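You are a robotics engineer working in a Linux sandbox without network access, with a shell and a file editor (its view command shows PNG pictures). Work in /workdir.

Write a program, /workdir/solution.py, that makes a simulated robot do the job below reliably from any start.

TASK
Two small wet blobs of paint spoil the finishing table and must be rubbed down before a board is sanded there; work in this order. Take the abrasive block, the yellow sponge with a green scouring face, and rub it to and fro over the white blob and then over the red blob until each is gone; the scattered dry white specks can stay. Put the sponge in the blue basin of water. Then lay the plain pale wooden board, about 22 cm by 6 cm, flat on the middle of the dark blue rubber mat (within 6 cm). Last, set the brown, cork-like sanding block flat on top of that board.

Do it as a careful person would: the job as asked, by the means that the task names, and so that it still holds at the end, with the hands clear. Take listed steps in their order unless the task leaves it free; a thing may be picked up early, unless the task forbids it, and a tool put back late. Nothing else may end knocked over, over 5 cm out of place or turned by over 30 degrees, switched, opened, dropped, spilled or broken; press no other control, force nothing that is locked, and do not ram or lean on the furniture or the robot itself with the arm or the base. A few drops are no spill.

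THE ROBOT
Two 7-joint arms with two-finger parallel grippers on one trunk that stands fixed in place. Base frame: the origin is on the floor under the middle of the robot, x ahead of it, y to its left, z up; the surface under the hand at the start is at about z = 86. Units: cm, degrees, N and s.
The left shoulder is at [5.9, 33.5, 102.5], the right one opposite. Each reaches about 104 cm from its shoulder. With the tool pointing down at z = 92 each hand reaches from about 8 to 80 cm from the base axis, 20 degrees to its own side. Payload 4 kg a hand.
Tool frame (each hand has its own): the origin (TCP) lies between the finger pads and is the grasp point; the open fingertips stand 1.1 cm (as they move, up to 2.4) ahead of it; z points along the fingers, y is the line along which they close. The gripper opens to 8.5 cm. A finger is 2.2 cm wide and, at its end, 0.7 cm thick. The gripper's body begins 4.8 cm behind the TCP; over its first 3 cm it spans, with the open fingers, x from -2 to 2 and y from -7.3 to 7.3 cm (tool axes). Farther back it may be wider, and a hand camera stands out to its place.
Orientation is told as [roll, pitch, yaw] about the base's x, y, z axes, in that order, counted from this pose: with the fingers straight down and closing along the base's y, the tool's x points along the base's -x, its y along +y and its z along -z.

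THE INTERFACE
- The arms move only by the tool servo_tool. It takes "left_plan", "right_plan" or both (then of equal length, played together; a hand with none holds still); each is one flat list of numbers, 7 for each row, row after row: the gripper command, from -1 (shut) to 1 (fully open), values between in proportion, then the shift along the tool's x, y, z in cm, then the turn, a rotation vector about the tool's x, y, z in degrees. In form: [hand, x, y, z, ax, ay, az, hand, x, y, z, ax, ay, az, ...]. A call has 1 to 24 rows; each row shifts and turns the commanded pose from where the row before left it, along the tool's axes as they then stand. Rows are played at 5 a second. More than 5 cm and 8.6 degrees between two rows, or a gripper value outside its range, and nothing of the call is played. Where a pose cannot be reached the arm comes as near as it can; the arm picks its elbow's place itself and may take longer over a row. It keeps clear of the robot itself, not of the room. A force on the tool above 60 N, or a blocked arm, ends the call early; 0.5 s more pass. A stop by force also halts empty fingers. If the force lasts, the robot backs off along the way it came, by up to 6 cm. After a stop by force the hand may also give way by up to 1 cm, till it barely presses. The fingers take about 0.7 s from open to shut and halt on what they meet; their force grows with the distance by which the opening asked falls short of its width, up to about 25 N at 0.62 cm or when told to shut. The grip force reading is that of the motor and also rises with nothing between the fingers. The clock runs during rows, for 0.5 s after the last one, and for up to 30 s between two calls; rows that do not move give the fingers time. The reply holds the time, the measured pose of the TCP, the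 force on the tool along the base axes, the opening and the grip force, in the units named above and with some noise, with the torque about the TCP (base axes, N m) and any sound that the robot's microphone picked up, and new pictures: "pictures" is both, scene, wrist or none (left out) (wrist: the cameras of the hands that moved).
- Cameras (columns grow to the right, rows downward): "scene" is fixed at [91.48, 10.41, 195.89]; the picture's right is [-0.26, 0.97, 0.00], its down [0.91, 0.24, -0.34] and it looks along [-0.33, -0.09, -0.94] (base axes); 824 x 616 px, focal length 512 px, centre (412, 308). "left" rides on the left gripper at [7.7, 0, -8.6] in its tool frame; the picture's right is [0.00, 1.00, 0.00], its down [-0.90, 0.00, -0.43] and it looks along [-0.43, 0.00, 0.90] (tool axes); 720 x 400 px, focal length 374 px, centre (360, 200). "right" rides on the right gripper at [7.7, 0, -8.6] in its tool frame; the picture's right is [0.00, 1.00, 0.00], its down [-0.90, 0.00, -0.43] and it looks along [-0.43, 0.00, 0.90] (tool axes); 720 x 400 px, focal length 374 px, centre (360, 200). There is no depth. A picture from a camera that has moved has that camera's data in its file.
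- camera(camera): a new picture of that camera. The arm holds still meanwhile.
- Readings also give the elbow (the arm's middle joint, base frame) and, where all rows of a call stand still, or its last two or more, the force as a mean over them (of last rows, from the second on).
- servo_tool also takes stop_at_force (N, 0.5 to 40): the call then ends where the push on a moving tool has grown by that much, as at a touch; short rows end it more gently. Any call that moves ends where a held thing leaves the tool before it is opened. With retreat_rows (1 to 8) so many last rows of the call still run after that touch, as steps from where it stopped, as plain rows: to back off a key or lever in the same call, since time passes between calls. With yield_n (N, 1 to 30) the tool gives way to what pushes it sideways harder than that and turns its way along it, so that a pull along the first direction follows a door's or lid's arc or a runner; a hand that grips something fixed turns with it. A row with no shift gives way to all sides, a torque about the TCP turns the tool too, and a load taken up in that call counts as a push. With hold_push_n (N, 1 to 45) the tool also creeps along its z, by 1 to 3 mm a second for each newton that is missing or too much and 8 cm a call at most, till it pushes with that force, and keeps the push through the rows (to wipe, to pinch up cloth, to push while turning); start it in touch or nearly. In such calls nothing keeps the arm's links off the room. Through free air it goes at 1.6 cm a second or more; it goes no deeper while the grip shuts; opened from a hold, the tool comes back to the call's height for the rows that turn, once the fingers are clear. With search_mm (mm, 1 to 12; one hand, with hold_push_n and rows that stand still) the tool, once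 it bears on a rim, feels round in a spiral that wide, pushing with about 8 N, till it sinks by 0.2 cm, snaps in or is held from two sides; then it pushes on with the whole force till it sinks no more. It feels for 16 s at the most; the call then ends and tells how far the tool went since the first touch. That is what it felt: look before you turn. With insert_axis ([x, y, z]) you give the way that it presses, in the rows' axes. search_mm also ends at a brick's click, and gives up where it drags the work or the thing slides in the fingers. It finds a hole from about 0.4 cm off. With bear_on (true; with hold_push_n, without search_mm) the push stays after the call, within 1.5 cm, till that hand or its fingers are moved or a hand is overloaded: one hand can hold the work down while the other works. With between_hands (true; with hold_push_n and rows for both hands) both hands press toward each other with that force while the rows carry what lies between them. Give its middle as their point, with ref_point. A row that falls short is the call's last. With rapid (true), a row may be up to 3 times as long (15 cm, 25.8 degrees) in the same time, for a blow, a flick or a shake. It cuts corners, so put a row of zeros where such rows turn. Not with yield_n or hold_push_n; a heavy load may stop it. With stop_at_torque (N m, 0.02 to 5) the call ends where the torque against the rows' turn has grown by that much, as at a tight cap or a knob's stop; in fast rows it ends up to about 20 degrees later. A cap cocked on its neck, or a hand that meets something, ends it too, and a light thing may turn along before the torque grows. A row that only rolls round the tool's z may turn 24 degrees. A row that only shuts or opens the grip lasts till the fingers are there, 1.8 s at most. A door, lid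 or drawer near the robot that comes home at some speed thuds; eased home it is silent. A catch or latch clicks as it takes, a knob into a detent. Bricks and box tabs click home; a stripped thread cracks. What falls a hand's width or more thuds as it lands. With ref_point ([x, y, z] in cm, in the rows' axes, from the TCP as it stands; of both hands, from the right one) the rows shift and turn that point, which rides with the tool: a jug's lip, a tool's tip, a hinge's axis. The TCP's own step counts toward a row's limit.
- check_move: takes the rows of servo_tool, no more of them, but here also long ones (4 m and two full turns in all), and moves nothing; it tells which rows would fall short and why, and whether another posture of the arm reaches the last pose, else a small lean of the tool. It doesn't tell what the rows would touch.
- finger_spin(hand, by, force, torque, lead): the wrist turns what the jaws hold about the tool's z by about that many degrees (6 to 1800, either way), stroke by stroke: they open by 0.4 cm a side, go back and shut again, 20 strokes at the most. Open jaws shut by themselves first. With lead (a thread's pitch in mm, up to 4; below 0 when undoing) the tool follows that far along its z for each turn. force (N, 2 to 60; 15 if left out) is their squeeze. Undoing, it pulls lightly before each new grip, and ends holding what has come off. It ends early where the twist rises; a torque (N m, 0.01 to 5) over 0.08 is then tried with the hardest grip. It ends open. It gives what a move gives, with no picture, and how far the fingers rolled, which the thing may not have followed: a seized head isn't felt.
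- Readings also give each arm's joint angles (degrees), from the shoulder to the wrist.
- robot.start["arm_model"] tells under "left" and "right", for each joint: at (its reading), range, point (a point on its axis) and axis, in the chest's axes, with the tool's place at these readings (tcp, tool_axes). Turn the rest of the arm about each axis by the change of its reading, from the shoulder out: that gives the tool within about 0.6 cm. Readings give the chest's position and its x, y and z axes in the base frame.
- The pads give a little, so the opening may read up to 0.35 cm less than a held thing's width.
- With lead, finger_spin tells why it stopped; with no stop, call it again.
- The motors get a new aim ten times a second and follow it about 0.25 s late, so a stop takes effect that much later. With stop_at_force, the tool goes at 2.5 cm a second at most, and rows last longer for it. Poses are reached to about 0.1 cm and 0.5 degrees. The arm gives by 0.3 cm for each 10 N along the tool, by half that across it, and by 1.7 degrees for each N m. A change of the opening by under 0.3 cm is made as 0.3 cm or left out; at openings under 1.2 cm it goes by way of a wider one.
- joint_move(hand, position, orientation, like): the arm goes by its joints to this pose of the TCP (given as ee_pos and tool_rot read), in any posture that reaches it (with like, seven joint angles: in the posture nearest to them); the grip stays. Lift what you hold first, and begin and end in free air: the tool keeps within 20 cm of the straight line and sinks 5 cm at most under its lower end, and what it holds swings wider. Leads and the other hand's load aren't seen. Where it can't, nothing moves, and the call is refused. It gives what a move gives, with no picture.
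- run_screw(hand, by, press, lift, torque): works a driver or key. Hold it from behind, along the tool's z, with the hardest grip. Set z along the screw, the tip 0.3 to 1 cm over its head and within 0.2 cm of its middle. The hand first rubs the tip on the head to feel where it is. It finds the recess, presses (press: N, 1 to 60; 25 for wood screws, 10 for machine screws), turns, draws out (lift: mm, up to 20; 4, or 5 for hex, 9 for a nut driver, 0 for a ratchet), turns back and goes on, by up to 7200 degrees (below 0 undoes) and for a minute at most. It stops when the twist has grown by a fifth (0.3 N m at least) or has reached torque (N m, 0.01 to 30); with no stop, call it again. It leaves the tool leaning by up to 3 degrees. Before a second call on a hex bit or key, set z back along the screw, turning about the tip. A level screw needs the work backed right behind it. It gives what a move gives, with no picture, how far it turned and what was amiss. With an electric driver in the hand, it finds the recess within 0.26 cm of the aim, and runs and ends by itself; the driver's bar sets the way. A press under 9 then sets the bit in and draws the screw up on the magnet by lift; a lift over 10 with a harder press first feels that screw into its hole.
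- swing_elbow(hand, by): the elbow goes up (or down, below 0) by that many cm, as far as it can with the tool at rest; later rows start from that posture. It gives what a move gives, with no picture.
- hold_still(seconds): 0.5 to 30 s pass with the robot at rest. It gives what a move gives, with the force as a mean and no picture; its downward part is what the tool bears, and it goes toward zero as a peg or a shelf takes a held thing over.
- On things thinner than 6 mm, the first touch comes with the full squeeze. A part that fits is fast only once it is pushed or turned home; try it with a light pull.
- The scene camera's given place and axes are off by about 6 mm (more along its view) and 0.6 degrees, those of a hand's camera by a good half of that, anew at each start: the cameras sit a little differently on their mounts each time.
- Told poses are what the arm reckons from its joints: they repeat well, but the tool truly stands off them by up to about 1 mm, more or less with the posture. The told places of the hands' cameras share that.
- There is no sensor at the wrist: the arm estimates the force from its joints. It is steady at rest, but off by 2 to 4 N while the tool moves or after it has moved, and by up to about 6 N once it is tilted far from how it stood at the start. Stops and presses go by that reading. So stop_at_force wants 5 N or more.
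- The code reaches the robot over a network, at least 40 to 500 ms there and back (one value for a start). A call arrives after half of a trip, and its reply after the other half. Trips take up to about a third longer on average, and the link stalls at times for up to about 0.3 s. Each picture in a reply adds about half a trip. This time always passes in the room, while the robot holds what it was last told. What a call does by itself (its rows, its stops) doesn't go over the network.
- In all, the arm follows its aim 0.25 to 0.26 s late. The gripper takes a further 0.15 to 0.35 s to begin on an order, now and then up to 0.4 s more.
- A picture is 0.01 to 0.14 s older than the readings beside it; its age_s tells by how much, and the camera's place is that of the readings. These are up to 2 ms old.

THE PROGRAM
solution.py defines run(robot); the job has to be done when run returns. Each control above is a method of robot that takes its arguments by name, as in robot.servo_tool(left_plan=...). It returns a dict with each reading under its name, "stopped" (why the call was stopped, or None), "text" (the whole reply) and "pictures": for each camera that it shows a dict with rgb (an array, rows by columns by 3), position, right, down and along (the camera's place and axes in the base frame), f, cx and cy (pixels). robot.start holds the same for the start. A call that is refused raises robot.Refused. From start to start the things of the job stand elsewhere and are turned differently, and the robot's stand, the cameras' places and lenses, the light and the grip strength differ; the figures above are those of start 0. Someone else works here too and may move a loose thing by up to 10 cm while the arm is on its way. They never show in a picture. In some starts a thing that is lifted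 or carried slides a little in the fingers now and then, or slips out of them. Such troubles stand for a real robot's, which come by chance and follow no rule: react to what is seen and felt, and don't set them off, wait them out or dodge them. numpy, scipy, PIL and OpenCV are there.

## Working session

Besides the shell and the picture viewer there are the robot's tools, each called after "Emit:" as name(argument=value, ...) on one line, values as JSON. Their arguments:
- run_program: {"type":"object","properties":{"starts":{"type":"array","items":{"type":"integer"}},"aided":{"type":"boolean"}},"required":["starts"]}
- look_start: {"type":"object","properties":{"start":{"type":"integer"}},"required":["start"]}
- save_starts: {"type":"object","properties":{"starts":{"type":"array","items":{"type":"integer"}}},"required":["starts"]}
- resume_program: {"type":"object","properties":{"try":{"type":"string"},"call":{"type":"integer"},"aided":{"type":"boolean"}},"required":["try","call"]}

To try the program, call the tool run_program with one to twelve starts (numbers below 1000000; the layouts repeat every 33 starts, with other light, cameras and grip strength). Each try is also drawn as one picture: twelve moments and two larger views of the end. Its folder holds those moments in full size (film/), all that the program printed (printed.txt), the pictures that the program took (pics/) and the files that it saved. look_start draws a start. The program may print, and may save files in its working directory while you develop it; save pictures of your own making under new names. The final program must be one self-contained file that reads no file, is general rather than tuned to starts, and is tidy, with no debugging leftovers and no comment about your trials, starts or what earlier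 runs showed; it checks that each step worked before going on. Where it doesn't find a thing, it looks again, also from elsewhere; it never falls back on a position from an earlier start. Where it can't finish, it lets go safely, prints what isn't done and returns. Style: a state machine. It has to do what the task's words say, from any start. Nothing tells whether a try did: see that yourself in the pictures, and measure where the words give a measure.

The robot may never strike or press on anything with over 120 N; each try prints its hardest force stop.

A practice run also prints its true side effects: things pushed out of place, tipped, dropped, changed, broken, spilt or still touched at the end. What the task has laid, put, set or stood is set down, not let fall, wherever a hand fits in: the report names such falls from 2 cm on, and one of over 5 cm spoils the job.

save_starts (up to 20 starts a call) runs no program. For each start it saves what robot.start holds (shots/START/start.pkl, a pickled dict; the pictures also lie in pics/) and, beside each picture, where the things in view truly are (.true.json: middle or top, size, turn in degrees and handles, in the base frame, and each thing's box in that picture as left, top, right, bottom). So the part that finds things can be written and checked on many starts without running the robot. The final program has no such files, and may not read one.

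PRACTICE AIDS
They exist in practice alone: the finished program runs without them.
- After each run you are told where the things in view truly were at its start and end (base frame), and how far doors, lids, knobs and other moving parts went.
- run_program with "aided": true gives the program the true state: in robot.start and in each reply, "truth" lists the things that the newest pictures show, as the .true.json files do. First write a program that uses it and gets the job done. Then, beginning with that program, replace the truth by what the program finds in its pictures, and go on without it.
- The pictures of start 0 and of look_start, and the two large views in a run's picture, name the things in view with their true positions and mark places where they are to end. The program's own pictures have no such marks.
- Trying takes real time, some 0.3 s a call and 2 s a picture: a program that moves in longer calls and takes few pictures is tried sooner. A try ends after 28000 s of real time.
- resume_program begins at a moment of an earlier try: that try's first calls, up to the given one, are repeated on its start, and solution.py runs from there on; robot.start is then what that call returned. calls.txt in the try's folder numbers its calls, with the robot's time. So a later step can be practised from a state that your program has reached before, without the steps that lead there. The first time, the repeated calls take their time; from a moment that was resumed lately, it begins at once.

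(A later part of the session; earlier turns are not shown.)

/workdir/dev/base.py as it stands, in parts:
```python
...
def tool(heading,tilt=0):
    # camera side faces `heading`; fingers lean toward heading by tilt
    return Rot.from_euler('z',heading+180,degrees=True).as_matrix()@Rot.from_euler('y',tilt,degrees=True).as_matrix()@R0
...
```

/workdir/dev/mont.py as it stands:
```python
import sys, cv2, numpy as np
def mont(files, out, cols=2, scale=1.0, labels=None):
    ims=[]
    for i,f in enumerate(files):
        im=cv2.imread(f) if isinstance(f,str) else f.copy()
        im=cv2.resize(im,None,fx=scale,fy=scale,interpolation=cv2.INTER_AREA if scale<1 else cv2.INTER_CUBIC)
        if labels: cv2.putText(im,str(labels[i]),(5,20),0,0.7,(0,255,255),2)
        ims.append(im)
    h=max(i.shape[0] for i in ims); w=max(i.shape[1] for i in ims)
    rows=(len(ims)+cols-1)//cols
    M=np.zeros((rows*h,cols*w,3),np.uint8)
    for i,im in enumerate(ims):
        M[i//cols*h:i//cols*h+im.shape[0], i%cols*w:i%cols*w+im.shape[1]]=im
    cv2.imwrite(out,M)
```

Emit:
run_program(starts=[0])

```text
start 0: the program ran to its end; ended at 144 s after 47 calls; force stops 0; side effects: grout sponge is still touched; picture: runs/007_start0/film.png
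truly, at the start (base frame, cm): grout sponge middle [37.1, 2.9, 87.6]; water basin middle [63.9, 28.3, 90.0], turned -4.0 degrees; maple offcut middle [59.8, -21.8, 86.9], turned -120.0 degrees; sanding mat middle [87.0, -11.5, 86.2], turned 102.0 degrees; sanding block middle [34.2, -7.4, 87.5], turned 0.0 degrees; caulking gun trigger middle [37.5, -30.4, 87.8], turned to -0.0 degrees (shut 0.0, open 20.0); tack cloth middle [31.8, 39.6, 86.3], its own corners [[39.0, 48.6, 86.4], [23.4, 46.9, 86.3], [24.8, 31.2, 86.3], [40.4, 32.9, 86.4]], 100% lying open; caulking gun middle [36.3, -36.3, 88.1], turned 10.0 degrees
truly, at the end (base frame, cm): grout sponge middle [51.2, 12.9, 97.1]; water basin middle [63.9, 28.3, 90.0], turned -4.0 degrees; maple offcut middle [59.8, -21.8, 86.9], turned -120.0 degrees; sanding mat middle [87.0, -11.5, 86.2], turned 102.0 degrees; sanding block middle [34.2, -7.4, 87.5], turned 0.0 degrees; caulking gun trigger middle [37.5, -30.4, 87.8], turned to -0.0 degrees (shut 0.0, open 20.0); caulking gun middle [36.3, -36.3, 88.1], turned 10.0 degrees; tack cloth middle [31.8, 39.6, 86.3], its own corners [[39.0, 48.6, 86.4], [23.4, 46.9, 86.3], [24.8, 31.2, 86.3], [40.4, 32.9, 86.4]], 100% lying open
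truly, parts that move: caulking gun trigger turns from 0 (shut) to 20 (open) degrees: -0 at the start, -0 to -0 on the way, -0 at the end; plinth frame turns from -1 (shut) to 1 (open) degrees: -1 at the start, -1 to -1 on the way, -1 at the end
0.1, 0.0, -4.3] F [-2.2, 0.1, 10.3] op 3.87 10.6 q [4.8, 30.9, -30.4, 101.0, 19.0, 53.4, 141.1] el [27.3, 31.8, 138.81] None
rub t 41.2 [45.54, 14.12, 89.18] [0.2, -0.6, -3.9] F [3.6, -0.8, 6.4] op 3.83 8.9 q [5.1, 30.7, -30.1, 101.2, 19.3, 52.8, 140.5] el [27.21, 31.71, 138.79] None
z t 47.4 [45.34, 14.18, 89.4] [0.2, -0.1, -3.9] F [-0.7, 0.3, 6.7] op 3.83 9.3 q [4.8, 30.6, -30.3, 101.0, 18.9, 53.5, 140.8] el [27.1, 31.79, 138.9] None
rub t 59.0 [45.53, 14.17, 89.43] [-0.1, -0.7, -3.8] F [4.1, -0.5, 6.0] op 3.83 8.9 q [4.8, 30.3, -30.1, 101.2, 18.8, 52.8, 141.0] el [26.89, 31.89, 139.0] None
z t 65.4 [45.32, 14.15, 89.45] [-0.3, -0.1, -4.1] F [-1.4, 0.1, 7.5] op 3.83 9.0 q [4.7, 30.4, -30.1, 101.1, 18.2, 53.2, 141.8] el [27.0, 31.91, 139.0] None
rub t 77.0 [45.54, 14.13, 89.41] [-0.3, -0.5, -4.1] F [3.0, -1.6, 4.7] op 3.83 8.9 q [4.2, 30.5, -30.8, 101.1, 19.0, 52.9, 141.2] el [27.1, 32.08, 138.9] None
z90.2 t 85.0 [49.23, 0.92, 90.3] [-0.2, -0.3, -4.0] F [0.4, 0.6, 1.9] op 3.76 7.1 q [20.0, 41.5, -29.8, 78.9, 21.3, 64.9, 131.5] el [32.19, 24.11, 134.2] None
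z89.8 t 86.7 [49.29, 0.86, 89.91] [0.1, 0.3, -4.0] F [-1.2, -0.2, 3.2] op 3.8 8.1 q [20.2, 42.2, -29.7, 78.3, 21.3, 65.4, 131.5] el [32.52, 23.9, 133.89] None
z89.5 t 88.5 [49.29, 0.92, 89.63] [-0.1, -0.2, -3.9] F [-0.5, -1.5, 5.1] op 3.8 8.5 q [20.1, 42.0, -29.6, 79.2, 21.6, 64.2, 131.2] el [32.4, 23.99, 133.99] None
z89.2 t 90.3 [49.32, 0.89, 89.37] [-0.1, -0.3, -3.9] F [-1.2, -0.6, 8.3] op 3.83 10.3 q [20.2, 42.2, -29.5, 79.3, 21.7, 63.8, 131.1] el [32.5, 23.93, 133.88] None
z t 91.8 [49.29, 0.87, 89.24] [0.1, 0.1, -3.8] F [0.7, -0.3, 10.3] op 3.87 10.2 q [20.3, 42.5, -29.5, 79.1, 21.7, 64.1, 131.0] el [32.7, 23.8, 133.7] None
rub t 104.0 [49.58, 0.91, 89.21] [0.0, -0.3, -3.8] F [4.6, -0.3, 6.7] op 3.83 9.7 q [20.7, 42.3, -28.3, 79.0, 21.1, 63.7, 131.7] el [32.5, 23.59, 133.81] None
z t 110.2 [49.32, 0.89, 89.5] [0.2, -0.5, -3.8] F [-0.1, 0.7, 8.3] op 3.83 8.9 q [20.3, 42.1, -29.6, 79.2, 22.1, 64.1, 130.7] el [32.5, 23.89, 133.91] None
rub t 121.7 [49.48, 0.97, 89.52] [0.1, -0.8, -3.7] F [3.0, -1.5, 4.9] op 3.8 8.9 q [20.7, 41.8, -28.6, 79.5, 21.6, 63.6, 131.1] el [32.3, 23.71, 134.0] None
z t 128.5 [49.34, 0.92, 89.49] [-0.1, -0.3, -4.0] F [-0.1, 0.8, 6.1] op 3.83 9.2 q [20.5, 41.9, -28.8, 79.3, 21.2, 63.8, 131.6] el [32.3, 23.8, 134.01] None
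rub t 140.2 [49.57, 0.86, 89.47] [-0.2, -0.4, -3.8] F [4.0, -0.3, 5.3] op 3.83 8.8 q [20.4, 42.1, -28.8, 79.0, 21.3, 63.8, 131.6] el [32.4, 23.8, 133.9] None
```

```bash
cd /workdir; d=$(ls -d runs/*|tail -1); cut -c1-100 $d/printed.txt; python3 -c "
import sys,cv2,glob; sys.path.insert(0,'dev')
from mont import mont
d='$d/'
fs=[f'{n}_{k}' for n in ('white','red') for k in range(4)]
L=[cv2.imread(d+f+'.png')[0:300,20:320] for f in fs]
L=L[:4]+[cv2.imread(d+'side.png')[0:300,210:510]]+L[4:]+[cv2.imread(d+'side2.png')[0:300,210:510]]
mont(L,'view/a.png',cols=5,scale=1.2)
"
```

```text
 t 5.1 [50.03, -15.95, 91.99] [0.1, 64.8, -94.7] F [0.3, 2.8, -2.8] op 8.52 0.0 q [-11.2, 43.1, 5.1,
down t 10.8 [36.96, 2.98, 89.14] [0.0, -0.1, -4.1] F [0.9, -0.1, 0.1] op 8.52 0.0 q [21.8, 30.7, -32
grip t 12.8 [37.11, 2.86, 89.51] [0.0, 0.1, -4.1] F [-0.3, 0.6, 6.5] op 3.83 9.1 q [21.7, 30.7, -32.
lift t 15.1 [37.01, 2.88, 94.6] [0.0, 0.1, -4.1] F [-0.3, -1.0, -0.2] op 3.76 7.5 q [19.9, 26.7, -34
z90.2 t 22.9 [45.25, 14.11, 90.14] [0.3, -0.4, -4.2] F [-0.8, 0.5, 1.9] op 3.76 8.5 q [4.8, 29.7, -3
z89.8 t 24.7 [45.26, 14.15, 89.88] [0.0, 0.0, -4.2] F [0.5, 1.1, 3.4] op 3.8 8.3 q [4.5, 30.2, -30.6
z89.5 t 26.4 [45.23, 14.14, 89.62] [0.0, -0.1, -3.7] F [-0.7, -0.1, 7.0] op 3.83 8.9 q [4.7, 30.2, -
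z89.2 t 28.2 [45.25, 14.16, 89.35] [-0.3, 0.1, -4.2] F [-0.5, -0.5, 8.9] op 3.83 10.4 q [4.4, 30.7, 
z t 29.7 [45.31, 14.17, 89.17] [0.1, 0.0, -4.3] F [-2.2, 0.1, 10.3] op 3.87 10.6 q [4.8, 30.9, -30.4
rub t 41.2 [45.54, 14.12, 89.18] [0.2, -0.6, -3.9] F [3.6, -0.8, 6.4] op 3.83 8.9 q [5.1, 30.7, -30.
z t 47.4 [45.34, 14.18, 89.4] [0.2, -0.1, -3.9] F [-0.7, 0.3, 6.7] op 3.83 9.3 q [4.8, 30.6, -30.3, 
rub t 59.0 [45.53, 14.17, 89.43] [-0.1, -0.7, -3.8] F [4.1, -0.5, 6.0] op 3.83 8.9 q [4.8, 30.3, -30
z t 65.4 [45.32, 14.15, 89.45] [-0.3, -0.1, -4.1] F [-1.4, 0.1, 7.5] op 3.83 9.0 q [4.7, 30.4, -30.1
rub t 77.0 [45.54, 14.13, 89.41] [-0.3, -0.5, -4.1] F [3.0, -1.6, 4.7] op 3.83 8.9 q [4.2, 30.5, -30
z90.2 t 85.0 [49.23, 0.92, 90.3] [-0.2, -0.3, -4.0] F [0.4, 0.6, 1.9] op 3.76 7.1 q [20.0, 41.5, -29
z89.8 t 86.7 [49.29, 0.86, 89.91] [0.1, 0.3, -4.0] F [-1.2, -0.2, 3.2] op 3.8 8.1 q [20.2, 42.2, -29
z89.5 t 88.5 [49.29, 0.92, 89.63] [-0.1, -0.2, -3.9] F [-0.5, -1.5, 5.1] op 3.8 8.5 q [20.1, 42.0, -
z89.2 t 90.3 [49.32, 0.89, 89.37] [-0.1, -0.3, -3.9] F [-1.2, -0.6, 8.3] op 3.83 10.3 q [20.2, 42.2,
z t 91.8 [49.29, 0.87, 89.24] [0.1, 0.1, -3.8] F [0.7, -0.3, 10.3] op 3.87 10.2 q [20.3, 42.5, -29.5
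rub t 104.0 [49.58, 0.91, 89.21] [0.0, -0.3, -3.8] F [4.6, -0.3, 6.7] op 3.83 9.7 q [20.7, 42.3, -28
z t 110.2 [49.32, 0.89, 89.5] [0.2, -0.5, -3.8] F [-0.1, 0.7, 8.3] op 3.83 8.9 q [20.3, 42.1, -29.6,
rub t 121.7 [49.48, 0.97, 89.52] [0.1, -0.8, -3.7] F [3.0, -1.5, 4.9] op 3.8 8.9 q [20.7, 41.8, -28.
z t 128.5 [49.34, 0.92, 89.49] [-0.1, -0.3, -4.0] F [-0.1, 0.8, 6.1] op 3.83 9.2 q [20.5, 41.9, -28.
rub t 140.2 [49.57, 0.86, 89.47] [-0.2, -0.4, -3.8] F [4.0, -0.3, 5.3] op 3.83 8.8 q [20.4, 42.1, -2
```

View /workdir/view/a.png

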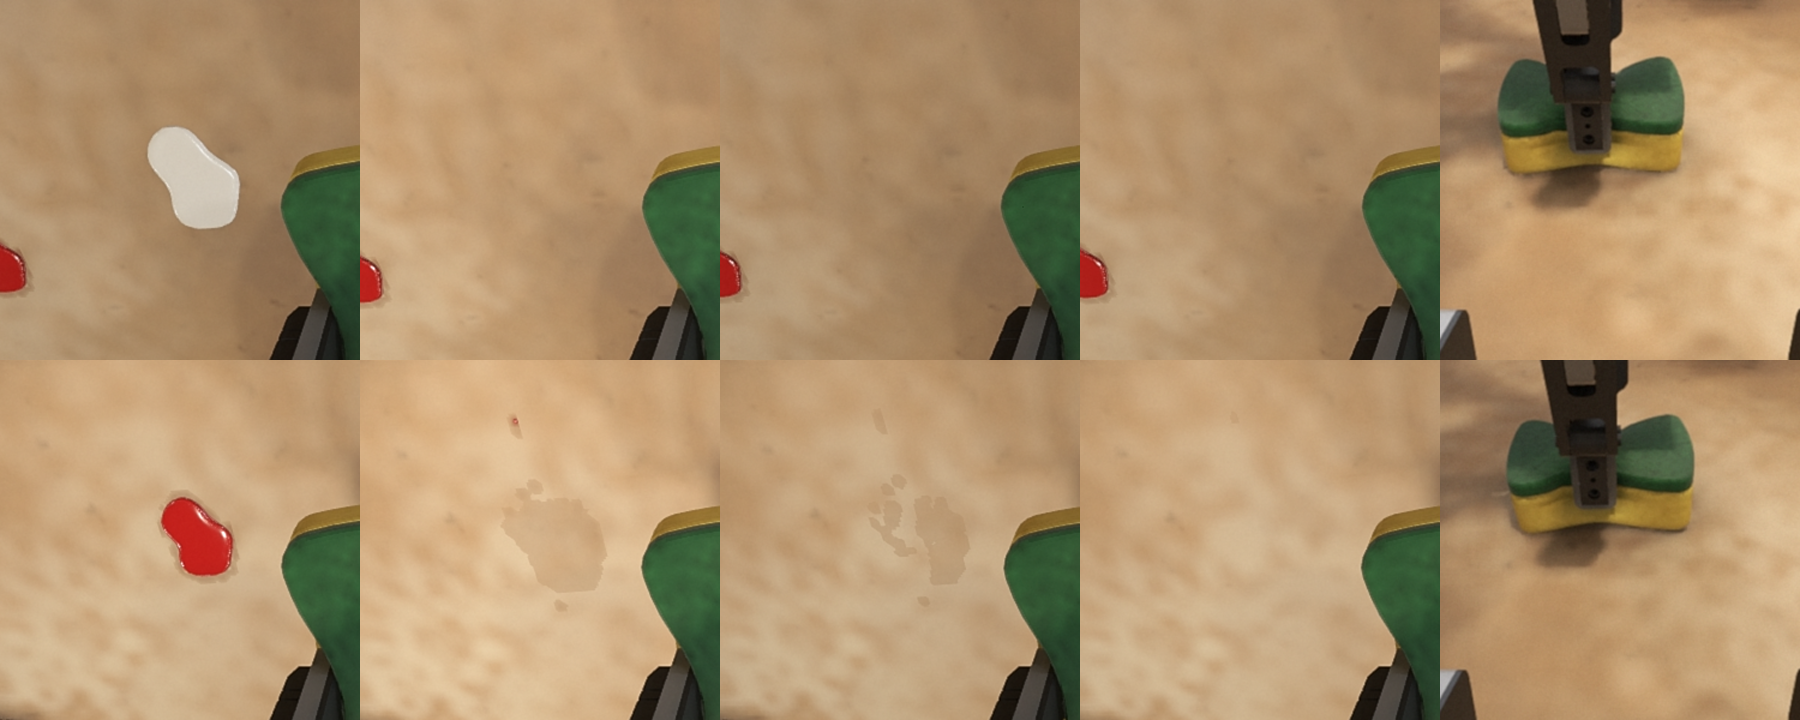

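```bash
cd /workdir; cat > dev/k1.py <<'E'
import pickle,time
exec(open('dev/base.py').read())
s=pickle.load(open('shots/0/start.pkl','rb'))
class Kin:
    def __init__(s,st,h):
        m=st['arm_model'][h]; s.at=np.radians(m['at']); s.lim=np.radians(m['range'])
        C=np.array(st['chest axes']).T; o=np.array(st['chest position'])
        s.pt=np.array(m['point'])@C.T+o; ax=np.array(m['axis'])@C.T; s.ax=ax/np.linalg.norm(ax,axis=1)[:,None]
        s.tcp=C@m['tcp']+o; s.R=C@np.array(m['tool_axes']).T
        s.K=np.array([np.cross(np.eye(3),a) for a in s.ax]); s.K2=s.K@s.K
    def fk(s,q):
        d=q-s.at; Rs=np.eye(3)+np.sin(d)[:,None,None]*s.K+(1-np.cos(d))[:,None,None]*s.K2
        R=np.eye(3); t=np.zeros(3); P=np.empty((7,3)); A=np.empty((7,3))
        for i in range(7):
            P[i]=R@s.pt[i]+t; A[i]=R@s.ax[i]; R=R@Rs[i]; t=P[i]-R@s.pt[i]
        return R@s.tcp+t,R@s.R,P,A
    def step(s,q,p,R,w=np.ones(7),it=4):
        for _ in range(it):
            p0,Ra,P,A=s.fk(q)
            e=np.r_[(p-p0)/100,0.3*Rot.from_matrix(R@Ra.T).as_rotvec()]
            J=np.vstack([np.cross(A,p0-P).T/100,0.3*A.T])*w
            q=np.clip(q+w*(J.T@np.linalg.solve(J@J.T+1e-5*np.eye(6),e)),*s.lim.T)
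        return q
    def follow(s,q,way,**k):
        p,R=s.fk(q)[:2]
        for p1,R1 in way:
            p1=np.array(p1,float); rv=Rot.from_matrix(R.T@R1).as_rotvec()
            for t in np.linspace(0,1,21)[1:]:
                q=s.step(q,p+(p1-p)*t,R@Rot.from_rotvec(rv*t).as_matrix(),**k)
            p,R=p1,R1
        return q
K=Kin(s,'right'); L=Kin(s,'left')
D=[(K,[74.4,-15.4,68.3,87.1,14.1,98.3,175.3],[([55,-30,110],tool(90,0))],[153.9,-30.5,129.5,66.1,23.0,92.9,71.1]),
(K,[153.9,-30.5,129.5,66.1,23.0,92.9,71.1],[([59.8,-21.8,100],tool(60,50))],[124.0,-42.6,114.0,105.0,-12.6,30.4,75.6]),
(K,[126.4,-51.1,116.7,109.4,-6.7,20.7,76.6],[([87,-11.5,92],tool(15,50))],[164.2,-76.4,98.5,70.4,111.9,50.5,-53.3]),
(K,[160.1,-68.2,94.2,77.4,106.4,56.0,-53.7],[([60,-20,105],tool(15,20))],[147.9,-53.9,79.7,85.9,68.2,86.3,-44.9]),
(K,[32.4,4.2,-0.3,79.8,-0.1,95.9,147.3],[([35,-40,117],tool(180))],[74.4,-15.4,68.3,87.1,14.1,98.3,175.3]),
(L,[-7.3,7.7,-29.0,75.9,3.7,97.3,159.1],[([37.1,2.9,105],tool(176))],[18.7,21.2,-36.5,84.1,12.6,78.8,128.1]),
(L,[-6.8,44.8,-42.0,36.6,29.3,104.9,167.1],[([44,7,105],tool(176))],[5.4,27.8,-47.4,78.6,20.6,82.4,132.1])]
for k,q0,way,q1 in D:
    t=time.time(); q=k.follow(np.radians(q0),way); print(np.degrees(q).round(1),q1,k.fk(np.radians(q1))[0],'%.3f'%(time.time()-t))
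print(K.fk(np.zeros(7))); print(L.fk(np.zeros(7)))
E
python3 dev/k1.py
```

```text
[155.  -30.  131.7  66.   21.9  92.8  72. ] [153.9, -30.5, 129.5, 66.1, 23.0, 92.9, 71.1] [ 55.06 -30.   109.98] 0.015
[124.2 -42.7 114.1 104.8 -12.2  30.4  75.2] [124.0, -42.6, 114.0, 105.0, -12.6, 30.4, 75.6] [ 59.7  -21.83 100.07] 0.015
[175.  -49.2 175.   76.1 -24.8   4.5  26.2] [164.2, -76.4, 98.5, 70.4, 111.9, 50.5, -53.3] [ 87.04 -11.51  91.79] 0.013
[148.2 -53.8  80.   85.9  68.1  86.4 -44.9] [147.9, -53.9, 79.7, 85.9, 68.2, 86.3, -44.9] [ 60.07 -20.09 105.08] 0.013
[ 24.1  -3.5  35.2  86.6   2.1  96.3 175. ] [74.4, -15.4, 68.3, 87.1, 14.1, 98.3, 175.3] [ 35.03 -40.11 117.03] 0.014
[ 18.9  21.2 -36.3  84.   12.6  78.9 128.2] [18.7, 21.2, -36.5, 84.1, 12.6, 78.8, 128.1] [ 37.11   2.91 104.95] 0.037
[  5.2  28.  -47.6  78.4  20.5  82.4 131.9] [5.4, 27.8, -47.4, 78.6, 20.6, 82.4, 132.1] [ 43.95   7.08 104.95] 0.023
(array([  6.  , -32.86, 206.93]), array([[-1., -0., -0.],
       [ 0., -1.,  0.],
       [-0.,  0.,  1.]]), array([[  6.  , -33.  ,  89.64],
       [  6.  , -33.54, 102.48],
       [  6.  , -34.18, 123.52],
       [  6.  , -33.54, 144.55],
       [  5.99, -32.9 , 165.39],
       [  6.  , -32.88, 175.99],
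       [  6.  , -32.86, 192.73]]), array([[ 0.,  0.,  1.],
       [ 0.,  1.,  0.],
       [ 0.,  0., -1.],
       [ 0.,  1., -0.],
       [-0., -0., -1.],
       [ 0.,  1., -0.],
       [ 0., -0., -1.]]))
(array([  6.02,  32.86, 206.94]), array([[-1., -0., -0.],
       [ 0., -1., -0.],
       [-0., -0.,  1.]]), array([[  6.02,  33.  ,  89.64],
       [  6.02,  33.53, 102.48],
       [  6.02,  34.17, 123.52],
       [  6.02,  33.54, 144.56],
       [  6.02,  32.9 , 165.4 ],
       [  6.02,  32.88, 175.99],
       [  6.02,  32.86, 192.73]]), array([[ 0.,  0., -1.],
       [ 0.,  1.,  0.],
       [-0., -0.,  1.],
       [ 0.,  1.,  0.],
       [-0., -0.,  1.],
       [ 0.,  1.,  0.],
       [-0., -0.,  1.]]))
```

```bash
cd /workdir; cat > dev/c1.py <<'E'
import pickle,json,cv2,numpy as np
np.set_printoptions(precision=2,suppress=True,linewidth=200)
def proj(c,P):
    d=P-c['position']; z=d@c['along']
    return np.stack([c['cx']+c['f']*(d@c['right'])/z,c['cy']+c['f']*(d@c['down'])/z],-1)
S={}
for i in range(40):
    s=pickle.load(open(f'shots/{i}/start.pkl','rb'))
    T={t['name']:t for t in json.load(open(f'shots/{i}/pics/000_scene.true.json'))['things']}
    for cam,c in s['pictures'].items():
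        im=c['rgb'].astype(float)+4
        def samp(P):
            uv=proj(c,P).round().astype(int); H,W=im.shape[:2]
            ok=(uv[:,0]>=0)&(uv[:,0]<W)&(uv[:,1]>=0)&(uv[:,1]<(H if cam=='scene' else 255))
            if ok.mean()<.8: return None
            v=np.log(im[uv[ok,1],uv[ok,0]]); f=np.stack([v[:,0]-v[:,1],v[:,2]-v[:,1],v[:,1]],1)
            return np.r_[np.median(f,0),f[:,2].std()]
        g=np.random.rand(400,2)*2-1
        tb=samp(np.c_[45+g[:,0]*10,g[:,1]*15+{'scene':0,'left':10,'right':-15}[cam],np.full(400,86)])
        if tb is not None: S.setdefault((cam=='scene','table'),[]).append(np.r_[tb,0,0,0])
        for n,r in (('grout sponge',1.5),('water basin',5),('maple offcut',1.5),('sanding mat',8),('sanding block',1.5),('tack cloth',4)):
            if n not in T: continue
            t=T[n]; z=t.get('top_z') or t['foot_top_z'][1]
            f=samp(np.c_[np.array(t['centre'][:2])+g*r,np.full(400,z)])
            if f is not None and tb is not None: S.setdefault((cam=='scene',n),[]).append(np.r_[f,f[:3]-tb[:3]])
for k in sorted(S):
    a=np.array(S[k]); print(k,len(a)); print('   ',np.percentile(a,5,0),np.percentile(a,50,0),np.percentile(a,95,0))
E
python3 dev/c1.py
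```

```text
(False, 'grout sponge') 45
    [-0.54 -0.54  4.43  0.03 -0.73 -0.23 -0.45] [-0.47 -0.49  4.62  0.04 -0.7  -0.2  -0.37] [-0.4  -0.41  4.78  0.05 -0.61 -0.16 -0.32]
(False, 'maple offcut') 17
    [ 0.13 -0.3   5.01  0.01 -0.07  0.01  0.16] [ 0.18 -0.27  5.21  0.01 -0.04  0.02  0.22] [ 0.22 -0.22  5.33  0.01 -0.03  0.03  0.28]
(False, 'sanding block') 46
    [ 0.22 -0.49  4.67  0.1   0.03 -0.19 -0.3 ] [ 0.27 -0.45  4.98  0.13  0.05 -0.15  0.04] [ 0.34 -0.37  5.18  0.18  0.11 -0.14  0.11]
(False, 'sanding mat') 1
    [ 0.07 -0.02  4.59  0.06 -0.22  0.28 -0.43] [ 0.07 -0.02  4.59  0.06 -0.22  0.28 -0.43] [ 0.07 -0.02  4.59  0.06 -0.22  0.28 -0.43]
(False, 'table') 80
    [ 0.18 -0.34  4.83  0.15  0.    0.    0.  ] [ 0.22 -0.29  5.    0.23  0.    0.    0.  ] [ 0.26 -0.23  5.15  0.29  0.    0.    0.  ]
(False, 'tack cloth') 28
    [ 0.11 -0.44  4.93  0.02 -0.08 -0.13  0.01] [ 0.16 -0.4   5.12  0.04 -0.07 -0.11  0.15] [ 0.19 -0.33  5.31  0.09 -0.05 -0.09  0.21]
(True, 'grout sponge') 40
    [-0.51 -0.54  4.42  0.03 -0.72 -0.24 -0.51] [-0.46 -0.49  4.55  0.05 -0.69 -0.2  -0.42] [-0.42 -0.43  4.68  0.31 -0.65 -0.14 -0.36]
(True, 'maple offcut') 40
    [ 0.13 -0.31  5.12  0.01 -0.09  0.01  0.19] [ 0.17 -0.25  5.24  0.01 -0.05  0.04  0.24] [ 0.22 -0.2   5.35  0.06 -0.03  0.08  0.3 ]
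(True, 'sanding block') 40
    [ 0.25 -0.48  4.7   0.1   0.04 -0.18 -0.38] [ 0.29 -0.44  4.93  0.17  0.06 -0.16 -0.06] [ 0.35 -0.37  5.11  0.28  0.11 -0.13  0.06]
(True, 'sanding mat') 40
    [-0.06 -0.    4.44  0.02 -0.27  0.31 -0.5 ] [-0.02  0.05  4.55  0.03 -0.25  0.33 -0.45] [ 0.02  0.08  4.68  0.04 -0.23  0.34 -0.39]
(True, 'table') 40
    [ 0.18 -0.33  4.87  0.18  0.    0.    0.  ] [ 0.22 -0.29  5.    0.22  0.    0.    0.  ] [ 0.26 -0.24  5.16  0.32  0.    0.    0.  ]
(True, 'tack cloth') 39
    [ 0.09 -0.45  4.87  0.02 -0.12 -0.13 -0.11] [ 0.16 -0.4   5.08  0.07 -0.06 -0.11  0.1 ] [ 0.21 -0.08  5.29  0.65 -0.05  0.19  0.22]
(True, 'water basin') 40
    [-0.18  0.26  4.38  0.06 -0.38  0.56 -0.57] [-0.14  0.33  4.51  0.08 -0.37  0.61 -0.5 ] [-0.09  0.36  4.69  0.11 -0.33  0.64 -0.35]
```

```bash
cd /workdir; mkdir -p src; cat > src/p1_vision.py <<'E'
"""Rub two paint blobs away with a sponge, put the sponge in the basin, lay a board on the
mat and set a sanding block on the board.  Units: cm, degrees, N, in the base frame.

A *place* is (x, y, yaw) of a thing that lies flat.  A tool *pose* is (x, y, z, heading, tilt):
the hand camera's side faces `heading`, and the fingers lean that way by `tilt`.
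"""
from collections import namedtuple

import cv2
import numpy as np
from scipy.spatial.transform import Rotation

TABLE = 86.0
HANDS = ("left", "right")
WORK_AREA = (12.0, 122.0, -70.0, 70.0)


class Trouble(Exception):
    """A step did not work; the state machine decides what follows."""


def wrap(angle, period=360.0):
    return (angle + period / 2) % period - period / 2


def axes(yaw):
    """Unit vectors along and across a direction on the table."""
    c, s = np.cos(np.radians(yaw)), np.sin(np.radians(yaw))
    return np.stack([c, s], -1), np.stack([-s, c], -1)


def spread(place, local):
    """Points given along and across one or many places, as table points."""
    place = np.asarray(place, float)[..., None, :]
    along, across = axes(place[..., 2])
    return place[..., :2] + local[:, :1] * along + local[:, 1:2] * across


def lattice(*values):
    return np.stack(np.meshgrid(*values, indexing="ij"), -1).reshape(-1, len(values))


def at_height(xy, z):
    xy = np.asarray(xy, float)
    return np.concatenate([xy, np.broadcast_to(z, xy.shape[:-1])[..., None]], -1)


def distance(a, b):
    return float(np.hypot(a[0] - b[0], a[1] - b[1]))


def ramp(value, zero, one):
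    return np.clip((value - zero) / (one - zero), 0, 1)


# ---------------------------------------------------------------- seeing

class Camera:
    """One picture, and the part of it that the robot and its load leave free."""

    def __init__(self, picture):
        self.rgb = np.asarray(picture["rgb"], np.float32)
        self.position = np.asarray(picture["position"], float)
        self.frame = np.array([picture["right"], picture["down"], picture["along"]], float)
        self.focal = picture["f"]
        self.centre = np.array([picture["cx"], picture["cy"]], float) - 0.5
        self.free = np.ones(self.rgb.shape[:2], np.uint8)

    def project(self, points):
        local = (points - self.position) @ self.frame.T
        return self.centre + self.focal * local[..., :2] / np.maximum(local[..., 2:], 0.5)

    def hide(self, points):
        hull = cv2.convexHull(np.round(self.project(points)).astype(np.int32))
        cv2.fillConvexPoly(self.free, hull, 0)

    def top_view(self, area, z, cell):
        return TopView(self, area, z, cell)


class TopView:
    """A picture redrawn from straight above on the level z, in logarithmic colour."""

    def __init__(self, camera, area, z, cell):
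        self.origin, self.cell = np.array([area[0], area[2]]), cell
        xs, ys = np.arange(area[0], area[1], cell), np.arange(area[2], area[3], cell)
        self.xy = lattice(xs, ys).reshape(len(xs), len(ys), 2)
        pixels = camera.project(at_height(self.xy, z)).astype(np.float32)
        self.seen = cv2.remap(camera.free, pixels, None, cv2.INTER_NEAREST) > 0
        rgb = cv2.remap(camera.rgb, pixels, None, cv2.INTER_LINEAR, borderMode=cv2.BORDER_REPLICATE)
        red, green, blue = cv2.split(np.log(rgb + 4))
        self.light, self.red, self.blue = green, red - green, blue - green

    def smooth(self, image, sigma):
        return cv2.GaussianBlur(image.astype(np.float32), (0, 0), sigma / self.cell)

    def sample(self, image, xy):
        """The image's values at table points; zero outside the view."""
        index = ((xy - self.origin) / self.cell)[..., ::-1].astype(np.float32)
        flat = index.reshape(-1, 2)
        padded = np.concatenate([flat, np.zeros((-len(flat) % 1024, 2), np.float32)])
        values = cv2.remap(image.astype(np.float32), padded.reshape(-1, 1024, 2), None, cv2.INTER_LINEAR)
        return values.ravel()[:len(flat)].reshape(index.shape[:-1])

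    def disc(self, radius):
        size = 2 * max(1, round(radius / self.cell)) + 1
        return cv2.getStructuringElement(cv2.MORPH_ELLIPSE, (size, size))

    def brown(self):
        """Where the colour is that of the table top, lit or shaded."""
        red, blue = self.smooth(self.red, 0.2), self.smooth(self.blue, 0.2)
        return (red > 0.09) & (red < 0.38) & (blue > -0.48) & (blue < -0.12) & (red + blue > -0.2)


# Each look gives two images: how much a point is like the thing, and a measure that drops
# by about one across the thing's outline.

def green_look(view):
    like = ramp(view.red, 0.0, -0.3) * ramp(view.blue, -0.1, -0.25)
    return like, like


def yellow_look(view):
    like = ramp(view.blue, -0.5, -0.75) * ramp(view.red, 0.36, 0.28) * ramp(view.red, -0.1, 0.0)
    return like, like


def basin_look(view):
    like = ramp(view.blue - view.red, 0.15, 0.4) * ramp(view.blue, 0.05, 0.2)
    return view.smooth(ramp(view.blue - view.red, 0.05, 0.25), 1.0), like


def mat_look(view):
    tint = view.blue - view.red
    like = ramp(tint, -0.25, -0.08) * ramp(tint, 0.45, 0.3) * ramp(view.red, -0.25, -0.15)
    like *= ramp(view.light, 5.1, 4.9) * ramp(view.light, 3.5, 3.9)
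    return like, like


def grain(view):
    fine = np.abs(view.light - view.smooth(view.light, 0.35))
    return cv2.medianBlur(view.smooth(fine, 0.2), 5)


def board_look(view):
    red, blue = view.smooth(view.red, 0.15), view.smooth(view.blue, 0.15)
    pale = ramp(red, 0.04, 0.09) * ramp(red, 0.36, 0.29) * ramp(red + blue, -0.24, -0.17)
    pale *= ramp(blue, -0.08, -0.14)
    return pale * ramp(view.light, 4.5, 4.85), (view.light + view.blue * 0.5 * pale) / 0.14 - 3 * (1 - pale)


def cork_look(view):
    red, blue = view.smooth(view.red, 0.25), view.smooth(view.blue, 0.25)
    tan = ramp(red - blue, 0.5, 0.64) * ramp(red, 0.52, 0.42) * ramp(red, 0.12, 0.2)
    like = tan * ramp(grain(view), 0.018, 0.04)
    return like, like


Thing = namedtuple("Thing", "name length width height corner looks")
SPONGE = Thing("sponge", 8.9, 6.0, 3.2, 0.8, (green_look, yellow_look))
BASIN = Thing("basin", 22.2, 22.2, 8.1, 11.1, (basin_look,))
BOARD = Thing("board", 22.0, 6.4, 1.9, 0.0, (board_look,))
MAT = Thing("mat", 42.0, 24.0, 0.4, 0.0, (mat_look,))
BLOCK = Thing("sanding block", 11.0, 6.2, 3.0, 0.0, (cork_look,))


def gap_to(thing, place, xy):
    """Signed distance of table points from the thing's outline."""
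    along, across = axes(place[2])
    offset = xy - np.asarray(place[:2])
    u = np.abs(offset @ along) - thing.length / 2 + thing.corner
    v = np.abs(offset @ across) - thing.width / 2 + thing.corner
    return np.hypot(np.maximum(u, 0), np.maximum(v, 0)) + np.minimum(np.maximum(u, v), 0) - thing.corner


def outline(thing, count):
    """Points of the outline and their outward normals, `count` on each of four sides."""
    if thing.corner * 2 >= thing.width:
        normals = axes((np.arange(4 * count) + 0.5) * 90 / count - 45)[0]
        return normals * thing.corner, normals
    half = np.array([thing.length, thing.width]) / 2
    normals = np.repeat([[1.0, 0], [0, 1], [-1, 0], [0, -1]], count, axis=0)
    slide = np.tile(np.linspace(-1, 1, count), 4)[:, None] * np.abs(normals[:, ::-1])
    return normals * half + slide * (half - thing.corner - 0.5), normals


class OutlineFit:
    """Fits a thing's known top face to a top view."""

    def __init__(self, view, thing, look):
        self.view, self.thing = view, thing
        self.like, self.measure = look(view)
        self.inner = lattice(np.linspace(-0.36, 0.36, 6) * thing.length,
                             np.linspace(-0.3, 0.3, 3) * thing.width)

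    def mean_seen(self, values, seen):
        return (values * seen).sum(-1) / np.maximum(seen.sum(-1), 1)

    def fill(self, places):
        points = spread(places, self.inner)
        seen = self.view.sample(self.view.seen, points) > 0.99
        return self.mean_seen(self.view.sample(self.like, points), seen) * (seen.mean(-1) > 0.3)

    def contrast(self, places, reach, count):
        """Contrast across each of the four sides, and the share of each that is in view."""
        view = self.view
        points, normals = outline(self.thing, count)
        inside, outside = spread(places, points - reach * normals), spread(places, points + reach * normals)
        measure = view.smooth(self.measure, reach / 2)
        drop = np.tanh(1.5 * (view.sample(measure, inside) - view.sample(measure, outside)))
        seen = np.minimum(view.sample(view.seen, inside), view.sample(view.seen, outside)) > 0.99
        drop, seen = drop.reshape(-1, 4, count), seen.reshape(-1, 4, count)
        return self.mean_seen(drop, seen), seen.mean(-1)

    def quality(self, places, reach, count=7):
        drop, seen = self.contrast(places, reach, count)
        counted = seen > 0.25
        fixed = (counted[:, 0] | counted[:, 2]) & (counted[:, 1] | counted[:, 3])
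        weakest = np.where(counted, drop, 1).min(-1)
        score = (0.65 * self.mean_seen(drop, counted) + 0.35 * weakest) * (0.7 + 0.3 * seen.mean(-1))
        return score * fixed * ramp(self.fill(places), 0.25, 0.7)

    def sharpen(self, place, step):
        """Climbs to the place at which the outline is sharpest."""
        lever = np.degrees(2 / self.thing.length)
        moves = lattice(*[np.arange(-2, 3) / 2] * 3) * [1, 1, lever]
        while step > self.view.cell / 4:
            places = place + moves * step
            drop, seen = self.contrast(places, max(step, 1.5 * self.view.cell), 16)
            place = places[np.argmax((drop * np.minimum(seen, 0.5)).sum(-1))]
            step *= 0.6
        return place

    def best(self):
        """The best place and its quality."""
        view, thing = self.view, self.thing
        step = min(thing.width / 7, 2.0)
        stride = max(1, round(step / view.cell))
        core = view.smooth(self.like * view.seen + 0.5 * ~view.seen, thing.width / 5)
        centres = view.xy[::stride, ::stride][core[::stride, ::stride] > 0.4]
        if not len(centres):
            return None, 0.0
        turns = 1 if thing.corner * 2 >= thing.width else int(1.1 * thing.length / step) + 4
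        found = []
        for yaw in np.arange(turns) * 180 / turns:
            places = at_height(centres, yaw)
            score = self.quality(places, step)
            found.append((score.max(), places[score.argmax()]))
        found.sort(key=lambda entry: -entry[0])
        places = np.array([self.sharpen(place, step) for _, place in found[:3]])
        score = self.quality(places, max(0.5, step / 2), 12)
        return places[score.argmax()], float(score.max())


def find_thing(camera, thing, near=None, within=14.0, base=TABLE):
    """The thing's place in a picture, anywhere or about a given place; None if it is not seen."""
    area, cell = WORK_AREA, 0.25
    if near is not None:
        half = within + thing.length / 2 + 2
        area = (near[0] - half, near[0] + half, near[1] - half, near[1] + half)
        cell = 0.15
    view = camera.top_view(area, base + thing.height, cell if thing.width < 10 else 0.4)
    for look in thing.looks:
        place, quality = OutlineFit(view, thing, look).best()
        if quality > 0.42 and (near is None or distance(place, near) < within):
            return place
    return None


def white_paint(view):
    return (view.red - view.blue < 0.3) & (view.red - view.blue > -0.1) & (view.light > 4.9)


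def red_paint(view):
    return (view.red > 0.7) & (view.blue > -0.45)


def find_blob(camera, paint, near=None, within=5.0):
    """The middle of a wet blob: a solid patch of the paint with bare table all round it."""
    view = camera.top_view(WORK_AREA, TABLE, 0.2)
    mask = cv2.morphologyEx((paint(view) & view.seen).astype(np.uint8), cv2.MORPH_CLOSE, view.disc(0.2))
    bare = view.brown() & ~mask.astype(bool)
    best, best_score = None, 0.0
    for contour in cv2.findContours(mask, cv2.RETR_EXTERNAL, cv2.CHAIN_APPROX_SIMPLE)[0]:
        hull = cv2.convexHull(contour)
        if not 3 < cv2.contourArea(hull) * view.cell ** 2 < 45:
            continue
        patch = cv2.fillConvexPoly(np.zeros_like(mask), hull, 1)
        middle = view.xy[patch > 0].mean(0)
        if near is not None and distance(middle, near) > within:
            continue
        rim, ring = (cv2.dilate(patch, view.disc(radius)) > 0 for radius in (0.6, 2.2))
        ring &= ~rim & view.seen
        if ring.sum() * view.cell ** 2 < 10 or bare[ring].mean() < 0.7:
            continue
        core = (patch & mask) > 0
        if paint is white_paint:
            tint = view.red - view.blue
            strength = np.median(view.light[core] - tint[core]) - np.median(view.light[ring] - tint[ring])
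        else:
            strength = np.median(view.red[core]) - np.median(view.red[ring])
        score = strength * bare[ring].mean() ** 2 * min(1.0, core.sum() * view.cell ** 2 / 9)
        DBG.append((middle.round(1),round(float(core.sum() * view.cell ** 2),1),round(float(strength),2),round(float(bare[ring].mean()),2),round(float(score),2)))
        if score > best_score:
            best, best_score = middle, score
    return best
DBG=[]
E
cat > dev/v1.py <<'E'
import pickle,json,time,sys
exec(open('src/p1_vision.py').read())
np.set_printoptions(precision=2,suppress=True,linewidth=200)
N={'grout sponge':SPONGE,'water basin':BASIN,'maple offcut':BOARD,'sanding mat':MAT,'sanding block':BLOCK}
def truth(t):
    if 'corners' in t:
        c=np.array(t['corners']); e=[c[1]-c[0],c[2]-c[1]]; e.sort(key=lambda v:-np.hypot(*v[:2]))
        return np.array([*t['centre'][:2],np.degrees(np.arctan2(e[0][1],e[0][0]))])
    return np.array([*t['centre'][:2],t['yaw']])
if __name__=='__main__':
  for i in range(int(sys.argv[1]),int(sys.argv[2])):
    s=pickle.load(open(f'shots/{i}/start.pkl','rb'))
    T={t['name']:t for t in json.load(open(f'shots/{i}/pics/000_scene.true.json'))['things']}
    cam=Camera(s['pictures']['scene']); out=f'{i:2d}'; t0=time.time()
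    for n,th in N.items():
        v=cam.top_view(WORK_AREA,TABLE+th.height,0.25 if th.width<10 else 0.4)
        p,q=OutlineFit(v,th,th.looks[0]).best(); tr=truth(T[n])
        out+=f' | {th.name[-5:]} q{q:.2f} '+('none' if p is None else f'{distance(p,tr):4.1f} {wrap(p[2]-tr[2],180)*(th is not BASIN):3.0f}')
    print(out,'%.1fs'%(time.time()-t0))
E
python3 dev/v1.py 0 40
```

```text
 0 | ponge q0.86  1.1   0 | basin q0.80  0.9   0 | board q1.00  1.1   1 | mat q0.87  0.9   0 | block q0.31  1.8  -1 1.9s
 1 | ponge q0.79  1.5   1 | basin q0.85  1.3  -0 | board q0.99  1.6   1 | mat q0.86  1.4   1 | block q0.29  2.3   1 2.2s
 2 | ponge q0.88  1.3   1 | basin q0.85  0.9   0 | board q0.99  1.2   1 | mat q0.83  0.6   0 | block q0.32  1.4  -1 2.6s
 3 | ponge q0.80  2.2  -0 | basin q0.88  2.1  -0 | board q1.00  2.2  -0 | mat q0.77  1.8   0 | block q0.36  2.2  -1 2.4s
 4 | ponge q0.87  0.9  -1 | basin q0.78  0.4  -0 | board q0.99  1.3  -0 | mat q0.86  1.0  -0 | block q0.26  1.6   2 1.7s
 5 | ponge q0.83  2.1   0 | basin q0.87  1.8   0 | board q1.00  1.4  -0 | mat q0.78  1.4   1 | block q0.31  2.7  -2 2.3s
 6 | ponge q0.87  0.9  -1 | basin q0.88  0.9   0 | board q0.99  1.2   0 | mat q0.80  1.2  -0 | block q0.36  1.4  -0 1.8s
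 7 | ponge q0.87  1.5   0 | basin q0.84  1.2  -0 | board q1.00  1.4  -1 | mat q0.84  1.5   0 | block q0.31  2.3   2 2.9s
 8 | ponge q0.46  2.5  -1 | basin q0.85  2.0  -0 | board q1.00  1.9  -1 | mat q0.82  2.1  -0 | block q0.30  2.3   0 2.1s
 9 | ponge q0.88  1.2  -1 | basin q0.88  1.0   0 | board q1.00  0.6  -0 | mat q0.83  0.3  -1 | block q0.33  2.6   2 1.2s
10 | ponge q0.84  0.4  -0 | basin q0.89  0.2   0 | board q0.98  0.3   0 | mat q0.77  0.3   0 | block q0.56  0.5  -2 1.9s
11 | ponge q0.87  1.2  -2 | basin q0.82  1.0   0 | board q0.99  0.8  -0 | mat q0.86  1.0   0 | block q0.38  0.9  -1 1.6s
12 | ponge q0.88  0.9  -1 | basin q0.83  0.6   0 | board q1.00  0.9  -1 | mat q0.80  0.7  -0 | block q0.30  1.8  -2 1.9s
13 | ponge q0.87  0.4  -1 | basin q0.79  0.4  -0 | board q1.00  0.4  -0 | mat q0.86  0.4  -0 | block q0.34  1.1   1 1.9s
14 | ponge q0.87  1.1  -0 | basin q0.71  1.1   0 | board q1.00  1.5  -1 | mat q0.87  1.6   0 | block q0.30  1.0  -2 2.3s
15 | ponge q0.86  1.7  -0 | basin q0.80  1.9   0 | board q1.00  1.9   0 | mat q0.86  1.8  -0 | block q0.38  2.0   1 2.2s
16 | ponge q0.88  1.9  -1 | basin q0.88  1.9   0 | board q0.99  1.3  -0 | mat q0.80  1.6  -0 | block q0.31  2.7  -1 1.8s
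17 | ponge q0.85  1.0  -0 | basin q0.86  1.0  -0 | board q1.00  1.2  -0 | mat q0.80  0.8   1 | block q0.47  1.6   0 2.3s
18 | ponge q0.35 63.0  13 | basin q0.80  1.5  -0 | board q1.00  1.9   0 | mat q0.82  1.9  -0 | block q0.32  2.2  -3 2.1s
19 | ponge q0.87  1.5   0 | basin q0.88  1.3  -0 | board q1.00  1.2  -1 | mat q0.83  0.8  -0 | block q0.34  1.3   1 1.4s
20 | ponge q0.87  0.9   0 | basin q0.86  0.7   0 | board q1.00  0.9   1 | mat q0.79  0.9   0 | block q0.36  1.6  -0 2.1s
21 | ponge q0.83  2.8  -0 | basin q0.88  2.4   0 | board q0.97  2.9   0 | mat q0.88  2.7   0 | block q0.46  2.1   1 2.4s
22 | ponge q0.85  1.5  -0 | basin q0.85  1.2   0 | board q1.00  1.6   0 | mat q0.87  1.3   0 | block q0.47  1.3  17 2.0s
23 | ponge q0.83  0.6  -0 | basin q0.79  0.3  -0 | board q1.00  0.6   0 | mat q0.77  0.6  -0 | block q0.30  1.2   2 2.5s
24 | ponge q0.55  1.5  -1 | basin q0.81  1.4  -0 | board q1.00  0.9   1 | mat q0.83  0.7   1 | block q0.32  0.7   4 1.5s
25 | ponge q0.77  1.1   1 | basin q0.86  0.8   0 | board q0.99  1.0  -0 | mat q0.82  0.7   1 | block q0.29  0.8  -2 1.9s
26 | ponge q0.88  0.9   1 | basin q0.87  0.3   0 | board q0.99  0.9   0 | mat q0.81  0.9   0 | block q0.42  0.8   1 1.8s
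27 | ponge q0.84  1.4  -0 | basin q0.86  1.7   0 | board q0.98  1.1  -1 | mat q0.81  1.3  -0 | block q0.26  0.4  -1 2.0s
28 | ponge q0.87  2.8   0 | basin q0.82  2.8   0 | board q1.00  2.4   1 | mat q0.52  2.0   0 | block q0.75  2.7   1 2.2s
29 | ponge q0.86  0.6  -1 | basin q0.83  0.3   0 | board q1.00  0.7  -0 | mat q0.87  0.5  -1 | block q0.34  1.1  -3 1.8s
30 | ponge q0.87  0.6  -1 | basin q0.86  0.9   0 | board q0.79  0.6  -1 | mat q0.87  1.1   0 | block q0.37  0.3   0 1.9s
31 | ponge q0.87  0.4  -1 | basin q0.85  0.8   0 | board q1.00  0.9  -1 | mat q0.83  1.0  -0 | block q0.35  0.9  -0 2.3s
32 | ponge q0.85  1.9  -0 | basin q0.83  1.9   0 | board q1.00  2.2  -0 | mat q0.86  2.2   0 | block q0.37  1.8  -3 2.4s
33 | ponge q0.87  1.0   1 | basin q0.88  0.9   0 | board q1.00  0.6   1 | mat q0.83  0.3   0 | block q0.29  1.6  -1 1.9s
34 | ponge q0.73  1.1  -1 | basin q0.83  0.9  -0 | board q0.99  1.2   0 | mat q0.85  1.2   0 | block q0.38  1.6  -6 2.2s
35 | ponge q0.87  1.5   0 | basin q0.86  1.4   0 | board q0.94  1.6   1 | mat q0.82  1.6   0 | block q0.39  1.3   2 2.0s
36 | ponge q0.85  1.0  -0 | basin q0.77  1.1  -0 | board q1.00  0.9  -0 | mat q0.77  0.7  -0 | block q0.37  0.6   0 2.1s
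37 | ponge q0.87  1.5   1 | basin q0.86  1.1  -0 | board q1.00  1.7   1 | mat q0.80  1.8   2 | block q0.34  2.7   1 2.2s
38 | ponge q0.56  1.9  -3 | basin q0.83  2.1   0 | board q1.00  1.9  -0 | mat q0.81  2.1  -0 | block q0.31  1.3  -1 2.4s
39 | ponge q0.87  1.1  -1 | basin q0.86  0.8   0 | board q0.99  0.7  -0 | mat q0.84  0.6  -1 | block q0.36  0.8  -1 1.7s
```

```bash
cd /workdir; cat > dev/v2.py <<'E'
import sys; sys.path.insert(0,'dev')
from v1 import *
from mont import mont
L=[]
for i,cn in [(0,'scene'),(4,'scene'),(22,'scene'),(27,'scene'),(28,'scene'),(0,'right'),(7,'right'),(13,'right'),(21,'right')]:
    s=pickle.load(open(f'shots/{i}/start.pkl','rb'))
    T={t['name']:t for t in json.load(open(f'shots/{i}/pics/000_scene.true.json'))['things']}
    cam=Camera(s['pictures'][cn]); p=truth(T['sanding block'])
    v=cam.top_view((p[0]-10,p[0]+10,p[1]-10,p[1]+10),89,0.15)
    g=np.exp(v.light); rgb=np.dstack([g*np.exp(v.blue),g,g*np.exp(v.red)]).clip(0,255).astype(np.uint8)
    G=lambda a:np.dstack([(np.clip(a,0,1)*255).astype(np.uint8)]*3)
    L.append(np.vstack([rgb,G(ramp(v.smooth(v.red-v.blue,.2),.4,1.0)),G(grain(v)/0.15),G(cork_look(v)[0])]))
mont(L,'view/a.png',cols=9,scale=1.4)
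E
python3 dev/v2.py
```

```text
(no output)
```

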